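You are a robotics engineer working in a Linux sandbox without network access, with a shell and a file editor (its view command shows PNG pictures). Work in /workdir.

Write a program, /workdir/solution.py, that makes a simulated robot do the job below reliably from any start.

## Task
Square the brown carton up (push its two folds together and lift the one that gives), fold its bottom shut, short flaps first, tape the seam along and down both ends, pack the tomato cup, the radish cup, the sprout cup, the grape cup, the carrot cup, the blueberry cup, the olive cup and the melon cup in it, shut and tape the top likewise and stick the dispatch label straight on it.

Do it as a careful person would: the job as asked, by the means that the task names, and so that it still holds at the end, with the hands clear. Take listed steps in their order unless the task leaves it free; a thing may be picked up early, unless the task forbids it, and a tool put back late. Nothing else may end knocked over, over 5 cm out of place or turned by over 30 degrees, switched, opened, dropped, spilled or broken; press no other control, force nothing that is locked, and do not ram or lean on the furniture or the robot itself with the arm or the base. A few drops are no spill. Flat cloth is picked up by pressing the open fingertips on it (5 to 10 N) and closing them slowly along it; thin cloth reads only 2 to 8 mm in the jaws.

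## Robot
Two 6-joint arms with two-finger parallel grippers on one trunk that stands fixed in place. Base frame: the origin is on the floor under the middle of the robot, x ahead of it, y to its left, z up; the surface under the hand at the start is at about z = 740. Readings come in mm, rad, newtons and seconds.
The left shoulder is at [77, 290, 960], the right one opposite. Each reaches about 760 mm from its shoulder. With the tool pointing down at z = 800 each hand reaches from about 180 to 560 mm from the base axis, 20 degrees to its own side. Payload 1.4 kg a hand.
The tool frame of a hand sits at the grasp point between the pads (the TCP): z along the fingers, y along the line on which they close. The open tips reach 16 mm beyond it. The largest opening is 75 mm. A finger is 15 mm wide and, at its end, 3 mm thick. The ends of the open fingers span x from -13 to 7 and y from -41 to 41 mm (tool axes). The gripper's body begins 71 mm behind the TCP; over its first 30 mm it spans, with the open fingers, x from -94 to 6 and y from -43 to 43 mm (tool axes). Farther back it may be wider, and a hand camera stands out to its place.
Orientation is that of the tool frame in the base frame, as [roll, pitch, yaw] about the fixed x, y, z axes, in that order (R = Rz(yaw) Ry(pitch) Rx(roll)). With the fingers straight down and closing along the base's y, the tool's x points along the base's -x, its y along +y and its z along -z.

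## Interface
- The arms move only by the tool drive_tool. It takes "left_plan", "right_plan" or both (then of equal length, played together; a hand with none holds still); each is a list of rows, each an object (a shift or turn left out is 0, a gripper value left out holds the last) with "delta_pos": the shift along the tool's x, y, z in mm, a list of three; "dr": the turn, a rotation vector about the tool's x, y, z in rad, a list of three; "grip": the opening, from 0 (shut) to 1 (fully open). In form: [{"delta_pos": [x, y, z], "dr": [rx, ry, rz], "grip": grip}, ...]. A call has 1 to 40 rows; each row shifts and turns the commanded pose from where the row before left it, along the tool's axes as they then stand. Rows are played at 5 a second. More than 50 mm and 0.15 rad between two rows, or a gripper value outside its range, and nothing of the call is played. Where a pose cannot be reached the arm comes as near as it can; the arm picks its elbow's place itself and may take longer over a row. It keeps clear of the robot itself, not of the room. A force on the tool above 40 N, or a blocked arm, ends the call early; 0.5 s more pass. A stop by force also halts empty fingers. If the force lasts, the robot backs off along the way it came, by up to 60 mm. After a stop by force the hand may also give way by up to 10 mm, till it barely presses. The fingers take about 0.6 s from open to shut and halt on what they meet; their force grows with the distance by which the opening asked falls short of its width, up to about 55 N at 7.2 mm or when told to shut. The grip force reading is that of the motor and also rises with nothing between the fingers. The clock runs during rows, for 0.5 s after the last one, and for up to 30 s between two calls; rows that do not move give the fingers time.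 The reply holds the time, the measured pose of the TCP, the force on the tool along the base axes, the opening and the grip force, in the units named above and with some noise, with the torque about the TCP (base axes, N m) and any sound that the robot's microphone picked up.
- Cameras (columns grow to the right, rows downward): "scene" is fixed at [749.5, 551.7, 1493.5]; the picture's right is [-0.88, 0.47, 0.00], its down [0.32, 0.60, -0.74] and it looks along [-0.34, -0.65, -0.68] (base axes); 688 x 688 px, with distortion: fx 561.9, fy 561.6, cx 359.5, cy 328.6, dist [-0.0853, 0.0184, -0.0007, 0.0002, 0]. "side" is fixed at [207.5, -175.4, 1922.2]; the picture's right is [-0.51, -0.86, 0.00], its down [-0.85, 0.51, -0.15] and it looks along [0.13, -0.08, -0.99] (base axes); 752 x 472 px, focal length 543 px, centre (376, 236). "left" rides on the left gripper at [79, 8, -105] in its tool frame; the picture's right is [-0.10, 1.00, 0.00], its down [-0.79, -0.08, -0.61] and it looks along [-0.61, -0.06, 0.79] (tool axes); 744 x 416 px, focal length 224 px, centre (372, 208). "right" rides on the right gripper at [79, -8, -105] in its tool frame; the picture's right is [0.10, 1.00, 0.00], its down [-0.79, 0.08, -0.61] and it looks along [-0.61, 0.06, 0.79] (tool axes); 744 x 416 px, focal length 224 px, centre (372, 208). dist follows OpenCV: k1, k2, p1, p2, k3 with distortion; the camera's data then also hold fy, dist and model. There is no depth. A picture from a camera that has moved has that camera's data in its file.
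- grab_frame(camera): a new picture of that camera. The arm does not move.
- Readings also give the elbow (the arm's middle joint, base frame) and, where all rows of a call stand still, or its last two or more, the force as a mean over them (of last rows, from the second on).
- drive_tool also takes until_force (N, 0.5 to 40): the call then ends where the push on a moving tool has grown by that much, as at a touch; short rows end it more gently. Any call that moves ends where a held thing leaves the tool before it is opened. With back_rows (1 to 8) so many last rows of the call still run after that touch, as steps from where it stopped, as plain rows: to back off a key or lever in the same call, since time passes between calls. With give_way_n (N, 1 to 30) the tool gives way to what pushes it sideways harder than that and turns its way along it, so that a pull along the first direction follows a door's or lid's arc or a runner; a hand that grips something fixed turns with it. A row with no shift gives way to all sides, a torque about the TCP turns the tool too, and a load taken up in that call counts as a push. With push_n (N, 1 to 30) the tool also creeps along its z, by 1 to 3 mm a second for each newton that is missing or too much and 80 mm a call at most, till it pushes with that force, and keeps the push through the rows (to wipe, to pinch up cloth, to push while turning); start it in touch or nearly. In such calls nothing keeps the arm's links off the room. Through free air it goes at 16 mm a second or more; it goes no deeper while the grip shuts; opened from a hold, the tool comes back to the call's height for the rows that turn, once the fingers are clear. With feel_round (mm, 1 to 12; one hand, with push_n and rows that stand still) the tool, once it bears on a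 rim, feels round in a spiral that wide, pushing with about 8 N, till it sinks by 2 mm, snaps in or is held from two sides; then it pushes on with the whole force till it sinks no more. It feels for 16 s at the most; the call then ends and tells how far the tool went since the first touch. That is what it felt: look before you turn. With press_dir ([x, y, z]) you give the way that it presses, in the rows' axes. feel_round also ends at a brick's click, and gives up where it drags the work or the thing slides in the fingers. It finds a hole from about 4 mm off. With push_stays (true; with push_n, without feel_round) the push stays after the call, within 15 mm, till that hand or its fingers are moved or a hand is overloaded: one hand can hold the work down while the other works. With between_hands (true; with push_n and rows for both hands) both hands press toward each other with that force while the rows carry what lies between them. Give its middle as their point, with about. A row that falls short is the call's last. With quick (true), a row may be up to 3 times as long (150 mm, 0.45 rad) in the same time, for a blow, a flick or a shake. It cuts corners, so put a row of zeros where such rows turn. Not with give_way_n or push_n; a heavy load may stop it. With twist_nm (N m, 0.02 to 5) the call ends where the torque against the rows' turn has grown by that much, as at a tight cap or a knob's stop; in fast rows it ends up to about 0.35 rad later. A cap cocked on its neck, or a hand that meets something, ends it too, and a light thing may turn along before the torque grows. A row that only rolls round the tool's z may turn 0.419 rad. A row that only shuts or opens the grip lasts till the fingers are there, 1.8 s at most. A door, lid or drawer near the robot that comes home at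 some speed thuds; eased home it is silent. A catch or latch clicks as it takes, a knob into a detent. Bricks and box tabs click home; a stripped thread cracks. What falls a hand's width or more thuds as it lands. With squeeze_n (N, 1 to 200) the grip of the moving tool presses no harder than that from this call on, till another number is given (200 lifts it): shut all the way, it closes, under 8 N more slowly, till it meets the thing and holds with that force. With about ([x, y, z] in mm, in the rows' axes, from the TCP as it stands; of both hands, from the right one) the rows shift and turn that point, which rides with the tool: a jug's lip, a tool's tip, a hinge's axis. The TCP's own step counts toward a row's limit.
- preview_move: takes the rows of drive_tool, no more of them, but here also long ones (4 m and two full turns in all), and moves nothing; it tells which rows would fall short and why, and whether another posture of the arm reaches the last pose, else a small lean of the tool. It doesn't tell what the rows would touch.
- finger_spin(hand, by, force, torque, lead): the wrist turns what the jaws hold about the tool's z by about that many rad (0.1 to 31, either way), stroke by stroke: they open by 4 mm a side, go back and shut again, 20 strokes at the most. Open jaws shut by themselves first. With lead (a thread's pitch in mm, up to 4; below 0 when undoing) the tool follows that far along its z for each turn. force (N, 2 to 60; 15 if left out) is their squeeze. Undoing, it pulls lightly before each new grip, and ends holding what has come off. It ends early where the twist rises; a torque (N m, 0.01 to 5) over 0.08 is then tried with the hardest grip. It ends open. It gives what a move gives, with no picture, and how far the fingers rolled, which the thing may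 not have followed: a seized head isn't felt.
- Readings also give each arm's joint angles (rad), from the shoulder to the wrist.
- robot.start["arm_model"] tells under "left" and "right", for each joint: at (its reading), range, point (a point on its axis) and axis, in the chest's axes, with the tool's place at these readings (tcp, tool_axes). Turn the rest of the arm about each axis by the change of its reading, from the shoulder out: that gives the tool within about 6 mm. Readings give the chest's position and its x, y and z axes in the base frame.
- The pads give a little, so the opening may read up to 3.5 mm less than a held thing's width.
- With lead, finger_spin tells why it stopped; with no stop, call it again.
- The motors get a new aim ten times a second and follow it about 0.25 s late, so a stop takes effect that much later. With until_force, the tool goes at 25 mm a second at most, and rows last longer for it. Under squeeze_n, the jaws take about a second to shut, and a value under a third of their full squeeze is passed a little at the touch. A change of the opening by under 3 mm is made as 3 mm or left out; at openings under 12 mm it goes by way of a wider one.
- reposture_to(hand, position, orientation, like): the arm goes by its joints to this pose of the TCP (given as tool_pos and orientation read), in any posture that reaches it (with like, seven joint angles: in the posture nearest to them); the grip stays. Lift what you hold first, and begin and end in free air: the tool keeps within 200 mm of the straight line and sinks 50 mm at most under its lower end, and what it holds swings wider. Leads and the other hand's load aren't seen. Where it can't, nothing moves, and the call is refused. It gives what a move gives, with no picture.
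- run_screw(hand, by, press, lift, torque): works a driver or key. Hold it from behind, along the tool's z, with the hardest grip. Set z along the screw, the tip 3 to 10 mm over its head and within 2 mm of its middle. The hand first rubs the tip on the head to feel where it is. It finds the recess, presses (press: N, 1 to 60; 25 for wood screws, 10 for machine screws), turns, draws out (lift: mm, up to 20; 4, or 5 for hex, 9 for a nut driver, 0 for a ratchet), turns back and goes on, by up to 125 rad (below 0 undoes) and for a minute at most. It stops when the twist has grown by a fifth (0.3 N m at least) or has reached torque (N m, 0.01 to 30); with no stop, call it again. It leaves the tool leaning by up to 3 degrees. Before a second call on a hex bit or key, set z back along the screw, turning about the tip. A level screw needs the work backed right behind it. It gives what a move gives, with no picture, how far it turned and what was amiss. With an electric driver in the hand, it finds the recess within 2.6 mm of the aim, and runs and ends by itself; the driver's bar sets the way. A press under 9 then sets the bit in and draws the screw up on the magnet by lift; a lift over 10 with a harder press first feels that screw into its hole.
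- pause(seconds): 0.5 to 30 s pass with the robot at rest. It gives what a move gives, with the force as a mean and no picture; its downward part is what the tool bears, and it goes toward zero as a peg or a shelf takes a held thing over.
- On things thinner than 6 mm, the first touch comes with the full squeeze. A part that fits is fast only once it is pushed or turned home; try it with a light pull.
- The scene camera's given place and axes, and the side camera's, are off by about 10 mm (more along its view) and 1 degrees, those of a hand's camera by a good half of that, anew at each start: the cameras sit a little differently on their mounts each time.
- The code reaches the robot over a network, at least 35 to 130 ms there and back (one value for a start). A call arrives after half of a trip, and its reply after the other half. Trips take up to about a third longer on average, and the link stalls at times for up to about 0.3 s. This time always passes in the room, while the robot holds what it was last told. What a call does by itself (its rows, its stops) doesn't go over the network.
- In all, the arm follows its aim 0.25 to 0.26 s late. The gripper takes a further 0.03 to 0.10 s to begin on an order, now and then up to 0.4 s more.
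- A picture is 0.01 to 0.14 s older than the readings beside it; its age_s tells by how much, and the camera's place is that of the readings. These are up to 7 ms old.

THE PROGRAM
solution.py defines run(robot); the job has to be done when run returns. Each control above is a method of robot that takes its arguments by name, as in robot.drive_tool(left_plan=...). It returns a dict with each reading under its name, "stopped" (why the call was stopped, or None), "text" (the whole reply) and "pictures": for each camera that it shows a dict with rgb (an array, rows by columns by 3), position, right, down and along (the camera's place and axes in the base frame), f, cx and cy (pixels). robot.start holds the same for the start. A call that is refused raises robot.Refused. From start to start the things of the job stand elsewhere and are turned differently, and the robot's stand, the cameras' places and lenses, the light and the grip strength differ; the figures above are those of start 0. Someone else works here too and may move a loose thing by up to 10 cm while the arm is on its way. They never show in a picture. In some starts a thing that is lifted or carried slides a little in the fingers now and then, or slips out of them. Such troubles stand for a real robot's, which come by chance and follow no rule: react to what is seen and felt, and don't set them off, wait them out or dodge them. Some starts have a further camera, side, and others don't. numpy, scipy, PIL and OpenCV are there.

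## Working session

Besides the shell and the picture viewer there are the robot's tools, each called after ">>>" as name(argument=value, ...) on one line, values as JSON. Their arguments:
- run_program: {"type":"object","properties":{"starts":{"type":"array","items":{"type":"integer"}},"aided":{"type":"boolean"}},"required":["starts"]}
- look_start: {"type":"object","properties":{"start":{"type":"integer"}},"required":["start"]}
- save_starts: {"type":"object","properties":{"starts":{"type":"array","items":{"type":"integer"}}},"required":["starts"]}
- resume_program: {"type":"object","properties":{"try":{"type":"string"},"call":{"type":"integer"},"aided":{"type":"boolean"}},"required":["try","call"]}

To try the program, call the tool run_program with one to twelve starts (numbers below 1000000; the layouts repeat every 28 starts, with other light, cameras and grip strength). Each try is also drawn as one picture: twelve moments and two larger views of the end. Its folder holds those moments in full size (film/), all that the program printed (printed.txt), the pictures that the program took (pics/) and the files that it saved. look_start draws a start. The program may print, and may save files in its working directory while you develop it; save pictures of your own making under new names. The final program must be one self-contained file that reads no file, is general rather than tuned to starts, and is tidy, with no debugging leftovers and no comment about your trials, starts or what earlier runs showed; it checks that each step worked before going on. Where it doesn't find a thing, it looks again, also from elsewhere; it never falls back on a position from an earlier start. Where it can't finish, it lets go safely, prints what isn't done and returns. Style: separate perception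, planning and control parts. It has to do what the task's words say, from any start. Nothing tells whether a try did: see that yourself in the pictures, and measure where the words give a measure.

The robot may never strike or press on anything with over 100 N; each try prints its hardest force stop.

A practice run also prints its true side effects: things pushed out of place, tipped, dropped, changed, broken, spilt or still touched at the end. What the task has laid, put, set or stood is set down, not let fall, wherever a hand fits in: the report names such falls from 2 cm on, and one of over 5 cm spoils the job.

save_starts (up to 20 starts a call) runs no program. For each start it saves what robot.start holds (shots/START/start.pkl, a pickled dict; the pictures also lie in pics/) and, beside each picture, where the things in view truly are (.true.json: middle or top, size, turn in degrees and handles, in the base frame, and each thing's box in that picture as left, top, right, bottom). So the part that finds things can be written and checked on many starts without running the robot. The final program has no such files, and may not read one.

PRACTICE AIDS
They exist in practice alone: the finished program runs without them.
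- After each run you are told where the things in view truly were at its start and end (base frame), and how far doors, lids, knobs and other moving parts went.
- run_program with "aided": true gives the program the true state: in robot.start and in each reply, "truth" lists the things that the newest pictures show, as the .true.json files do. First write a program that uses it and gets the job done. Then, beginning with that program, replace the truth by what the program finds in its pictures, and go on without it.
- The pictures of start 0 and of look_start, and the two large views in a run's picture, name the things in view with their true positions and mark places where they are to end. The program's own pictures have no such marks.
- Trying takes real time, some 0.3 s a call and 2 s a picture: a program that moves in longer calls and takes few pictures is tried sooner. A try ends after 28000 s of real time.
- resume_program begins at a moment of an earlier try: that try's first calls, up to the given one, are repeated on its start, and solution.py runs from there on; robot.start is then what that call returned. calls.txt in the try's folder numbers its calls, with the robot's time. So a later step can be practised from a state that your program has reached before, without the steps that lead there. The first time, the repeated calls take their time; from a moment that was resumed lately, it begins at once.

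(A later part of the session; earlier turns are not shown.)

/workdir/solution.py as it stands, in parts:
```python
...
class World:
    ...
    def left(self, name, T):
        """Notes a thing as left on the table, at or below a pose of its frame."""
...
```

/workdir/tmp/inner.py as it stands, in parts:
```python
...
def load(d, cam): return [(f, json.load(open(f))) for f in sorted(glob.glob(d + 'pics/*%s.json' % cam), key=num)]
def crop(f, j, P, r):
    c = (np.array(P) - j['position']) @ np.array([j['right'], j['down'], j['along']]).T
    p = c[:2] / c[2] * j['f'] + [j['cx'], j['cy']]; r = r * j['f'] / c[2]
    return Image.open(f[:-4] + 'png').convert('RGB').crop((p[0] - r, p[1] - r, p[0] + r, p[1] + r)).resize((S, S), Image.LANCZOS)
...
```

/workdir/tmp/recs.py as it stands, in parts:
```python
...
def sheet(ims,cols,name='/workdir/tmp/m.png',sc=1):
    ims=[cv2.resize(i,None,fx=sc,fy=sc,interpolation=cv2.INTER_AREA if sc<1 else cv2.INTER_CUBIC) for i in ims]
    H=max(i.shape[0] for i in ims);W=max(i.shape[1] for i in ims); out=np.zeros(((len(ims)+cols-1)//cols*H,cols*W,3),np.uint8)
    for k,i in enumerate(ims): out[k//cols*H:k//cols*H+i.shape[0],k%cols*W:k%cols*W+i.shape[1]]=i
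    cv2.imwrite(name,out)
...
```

```bash
cd /workdir && sed -n 3520,3583p solution.py
cat > tmp/cont.py <<'E'
import sys, glob, json, numpy as np
from PIL import Image, ImageDraw
run,S,tiles=sys.argv[1],280,[]
num=lambda f:int(f.split('/')[-1].split('_')[0])
for s in sys.argv[2:]:
    d=f'runs/{run}_start{s}/'
    L=[(f,json.load(open(f))) for f in sorted(glob.glob(d+'pics/*left.json'),key=num)]
    P=np.array([j['position'] for _,j in L])
    ok=(np.abs(P[:,1]-50)<55)&(np.abs(P[:,0]-370)<75)&(P[:,2]>1135)
    idx=np.flatnonzero(ok); print(s,[(num(L[k][0]),*np.round(P[k]).astype(int).tolist()) for k in idx[-3:]])
    f,j=L[idx[-1]]
    c=(np.array([394,30,790.])-j['position'])@np.array([j['right'],j['down'],j['along']]).T
    p=c[:2]/c[2]*j['f']+[j['cx'],j['cy']]; r=160*j['f']/c[2]
    t=Image.open(f[:-4]+'png').convert('RGB').crop((p[0]-r,p[1]-r,p[0]+r,p[1]+r)).resize((S,S),Image.LANCZOS)
    ImageDraw.Draw(t).text((3,3),f'{s} #{num(f)}',fill='yellow'); tiles.append(t)
n=5; sheet=Image.new('RGB',(S*n,S*((len(tiles)+n-1)//n)))
for i,t in enumerate(tiles): sheet.paste(t,((i%n)*S,(i//n)*S))
sheet.save('tmp/cont.png')
E
python3 tmp/cont.py 161 424 425 426 427 428 429 430 431 433 434; python3 tmp/inner.py 161 424 425 426 427 428 429 430 431 433 434
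```

```text
        tries, half = itertools.count(), dict.fromkeys(HANDS, least / 2)
        self.insist(crease, lambda: self.bent(HANDS, dict.fromkeys(HANDS, least), **half), "the short flaps do not stay bent")

    def seal_bottom(self):
        self.crease_short_flaps(148, 82)
        self.seal(self.site)

    def pack(self):
        world = self.world

        def in_place(name, spot):
            self.arms.park("right")
            return norm(flat(self.eyes.packed_cup(name) - on_floor(world.carton, spot))) < 18

        for hand in HANDS:
            self.arms.park(hand)
        self.eyes.inside(0)
        for name, slot in zip(LID_COLOURS, SLOTS):
            self.insist(lambda: self.handling.pack(name, slot), lambda: name in world.packed, "the %s cup is not packed" % name)
            if not in_place(name, slot[-1]):
                mend = self.handling.nudge if len(slot) > 1 else self.handling.reseat
                self.insist(lambda: mend(name, slot[-1]), lambda: in_place(name, slot[-1]),
                            "the %s cup is not at its spot" % name)

    def seal_top(self):
        goal = shifted(self.site, X * 20) @ pose(turn(Z, 2))

        def lock():
            self.shove(self.folding.steer, goal, 25, 8)
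            self.folding.lock_short_flaps()
            self.folding.crease_far_flap()

        for name in self.world.packed:
            self.world.taken(name)
        self.shove(self.folding.slide, goal, 20, 6)
        self.crease_short_flaps(100, 50)
        self.insist(lock, lambda: self.bent(HANDS, dict(left=78, right=78, far=35), left=65, right=65, far=15),
                    "the short flaps do not stay under the far one")
        self.seal(goal)

    def label(self):
        arms, world = self.arms, self.world

        def stick():
            spot = label_spot(world.carton)
            arms.park("left")
            L = self.eyes.label()
            slant, first, last = plan_label(arms.kin["right"], arms.room("right"), L, spot)
            self.labelling.take(L, slant, first)
            self.labelling.lay(spot, slant, last)
            self.labelling.rub_down()

        def straight():
            self.eyes.carton("left")
            L = self.eyes.stuck_label()
            return L is not None and gap(L, label_spot(world.carton))[1] < math.radians(8)

        self.insist(stick, straight, "the label is not straight on the carton")
        arms.park("left")

    def gun_back(self):
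        self.move_gun(self.gun_home)


424 [(736, 340, 96, 1241), (779, 320, 36, 1159), (802, 353, 91, 1232)]
425 [(672, 344, 66, 1164), (701, 371, 58, 1159), (726, 345, 65, 1164)]
426 [(623, 339, 78, 1220), (672, 341, 79, 1220), (745, 340, 78, 1221)]
427 [(610, 338, 32, 1150), (701, 344, 34, 1151), (741, 338, 60, 1164)]
428 [(444, 309, 66, 1234), (561, 309, 68, 1234)]
429 [(629, 365, 54, 1234), (675, 365, 56, 1235), (713, 366, 42, 1221)]
430 [(537, 352, 100, 1228), (559, 352, 100, 1228), (602, 352, 100, 1230)]
431 [(617, 333, 25, 1156), (661, 323, 25, 1158), (706, 329, 11, 1175)]
433 [(606, 359, 52, 1158), (656, 360, 51, 1159), (684, 349, 51, 1158)]
434 [(658, 358, 83, 1213), (687, 392, 97, 1221), (756, 380, 70, 1242)]
424 4; 425 4; 426 4; 427 4; 428 5; 429 4; 430 5; 431 5; 433 4; 434 5; 
```

View /workdir/tmp/cont.png

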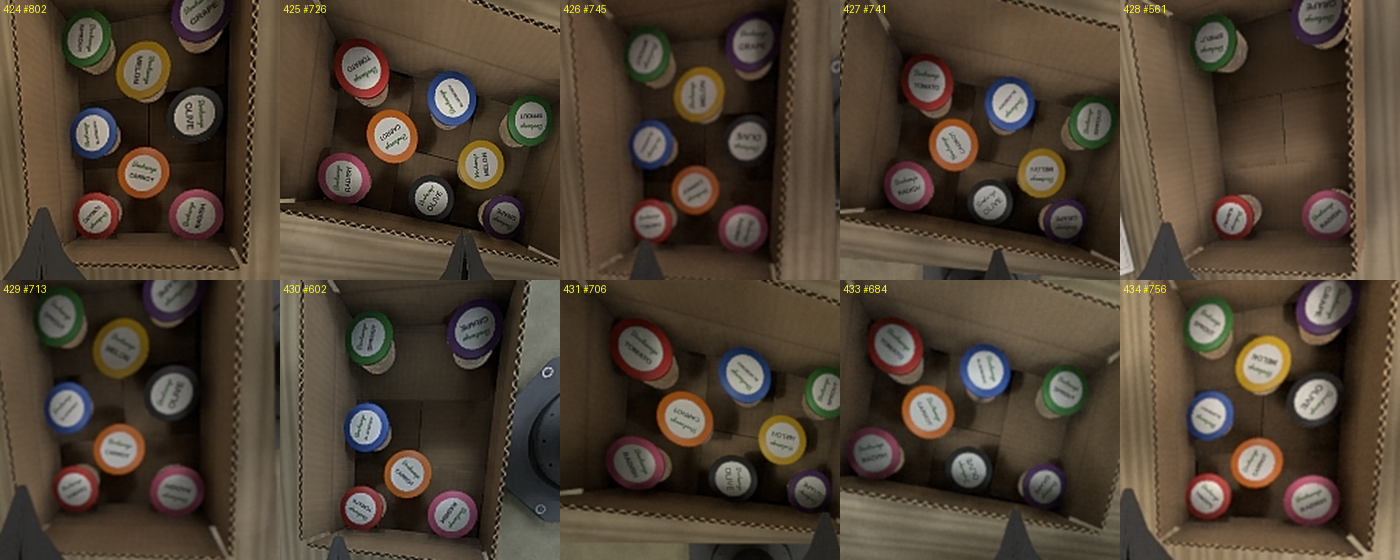

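View /workdir/tmp/m.png

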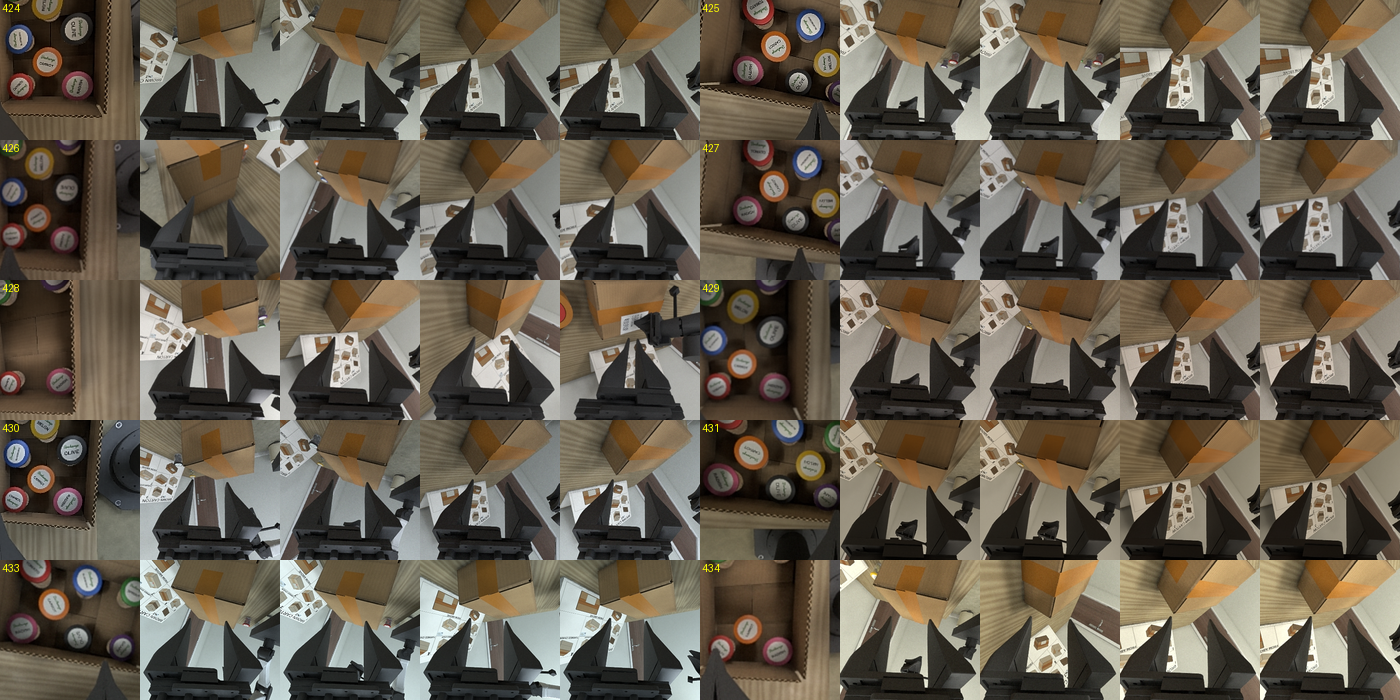

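```bash
cd /workdir && cat > tmp/cont2.py <<'E'
import sys, glob, json, numpy as np
from PIL import Image, ImageDraw
S,rows=230,[]
num=lambda f:int(f.split('/')[-1].split('_')[0])
for s,after in (('428',561),('430',602),('433',684)):
    d=f'runs/161_start{s}/'
    L=[(f,json.load(open(f))) for f in sorted(glob.glob(d+'pics/*left.json'),key=num) if num(f)>after]
    print(s,[(num(f),*np.round(j['position']).astype(int).tolist()) for f,j in L])
    L=[(f,j) for f,j in L if j['position'][2]>1090 and j['position'][1]<200][:12]
    row=[]
    for f,j in L:
        c=(np.array([394,30,790.])-j['position'])@np.array([j['right'],j['down'],j['along']]).T
        p=c[:2]/c[2]*j['f']+[j['cx'],j['cy']]; r=190*j['f']/c[2]
        t=Image.open(f[:-4]+'png').convert('RGB').crop((p[0]-r,p[1]-r,p[0]+r,p[1]+r)).resize((S,S),Image.LANCZOS)
        ImageDraw.Draw(t).text((3,3),f'{s} #{num(f)}',fill='yellow'); row.append(t)
    rows.append(row[:7])
sheet=Image.new('RGB',(S*7,S*3))
for y,row in enumerate(rows):
    for x,t in enumerate(row): sheet.paste(t,(x*S,y*S))
sheet.save('tmp/cont.png')
E
python3 tmp/cont2.py
```

```text
428 [(565, 374, 308, 1057), (569, 518, 353, 954), (582, 406, 115, 1184), (586, 332, 411, 1054), (592, 358, 435, 940), (601, 327, 411, 1052), (603, 369, 498, 1121), (605, 362, 498, 1061), (607, 349, 524, 994), (620, 274, 306, 1047), (625, 313, 308, 938), (632, 276, 299, 1053), (634, 352, 360, 1132), (636, 330, 331, 1074), (638, 343, 270, 1010), (640, 454, 248, 1053), (652, 278, 336, 1046), (654, 338, 405, 1118), (656, 325, 387, 1055), (658, 338, 382, 1000), (674, 274, 306, 1046), (679, 312, 309, 939), (698, 403, 112, 1185), (702, 457, 248, 1058), (704, 457, 248, 1056), (708, 456, 254, 884), (718, 271, 300, 1052), (722, 308, 310, 939), (741, 403, 113, 1186), (745, 575,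 353, 1061), (747, 577, 352, 1060), (751, 566, 357, 833), (761, 277, 307, 1048), (766, 269, 311, 866), (781, 404, 115, 1186), (792, 287, 150, 1114), (811, 288, 168, 1121), (844, 312, 167, 1114), (914, 322, 142, 1116), (936, 314, 164, 1096), (954, 318, 176, 1099), (999, 324, 160, 1121), (1056, 327, 158, 1118), (1060, 423, 4, 1075)]
430 [(606, 583, 71, 1052), (608, 583, 70, 1053), (612, 606, 140, 820), (615, 579, 67, 1048), (629, 272, 298, 1052), (632, 310, 306, 935), (653, 353, 115, 1229), (657, 667, 313, 1048), (659, 667, 311, 1050), (663, 649, 322, 809), (666, 677, 311, 1051), (680, 272, 298, 1052), (683, 269, 307, 869), (696, 355, 116, 1230), (707, 322, 150, 1119), (726, 313, 148, 1115), (759, 302, 154, 1102), (829, 303, 153, 1103), (850, 306, 152, 1109), (867, 324, 156, 1102), (913, 308, 147, 1105), (966, 303, 141, 1093), (970, 421, -15, 1092)]
433 [(688, 497, 384, 1044), (692, 504, 374, 885), (705, 422, 112, 1166), (716, 291, 139, 1123), (735, 295, 159, 1113), (769, 323, 157, 1127), (839, 310, 151, 1122), (860, 310, 166, 1099), (877, 324, 164, 1106), (890, 318, 164, 1119), (937, 331, 188, 1136), (994, 308, 210, 1131), (998, 426, 14, 1082)]
```

View /workdir/tmp/cont.png

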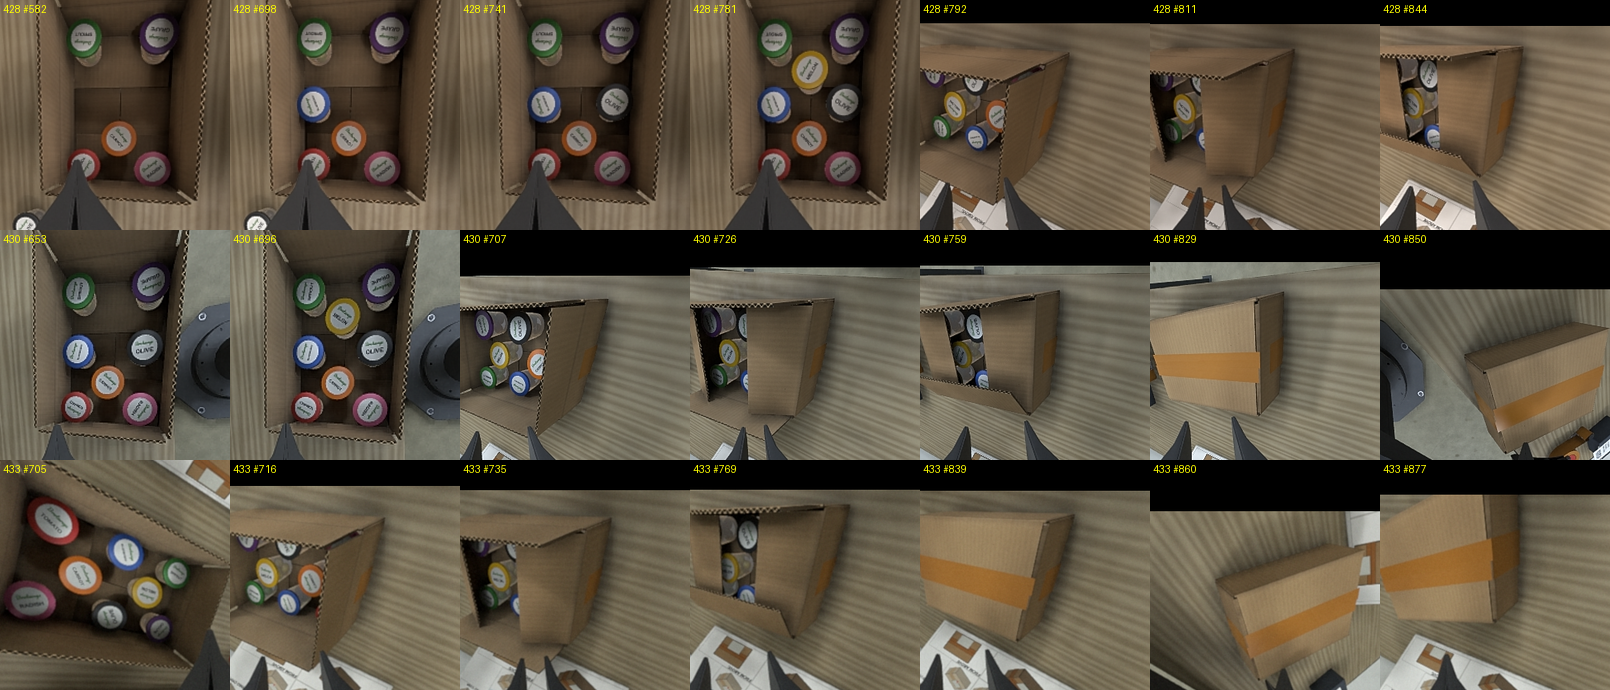

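```bash
cd /workdir && cmp solution.py runs/161_start434/solution.py && echo "same file as last batch" && grep -n "truth\|open(\|DEV\|pickle\|imwrite\|imread" solution.py; python3 -m py_compile solution.py && echo compiles; cat runs/161_start423/printed.txt; cat runs/161_start432/printed.txt
```

```text
same file as last batch
compiles
Stopped: no part of the table is in reach of both hands. Not done: find the things, lay the tape gun ready, square the carton up, stand it up, shut and tape its bottom, turn it over, pack the cups, shut and tape its top, put the tape gun back, stick the label on.
Trouble: the tomato has slipped out of the left hand
Trouble: the tomato has slipped out of the left hand
Trouble: the tomato cup is not to be seen
Trouble: the tomato cup is not to be seen
Trouble: the tomato cup is not to be seen
Stopped: the cups cannot be moved out of the way. Not done: lay the tape gun ready, square the carton up, stand it up, shut and tape its bottom, turn it over, pack the cups, shut and tape its top, put the tape gun back, stick the label on.
```

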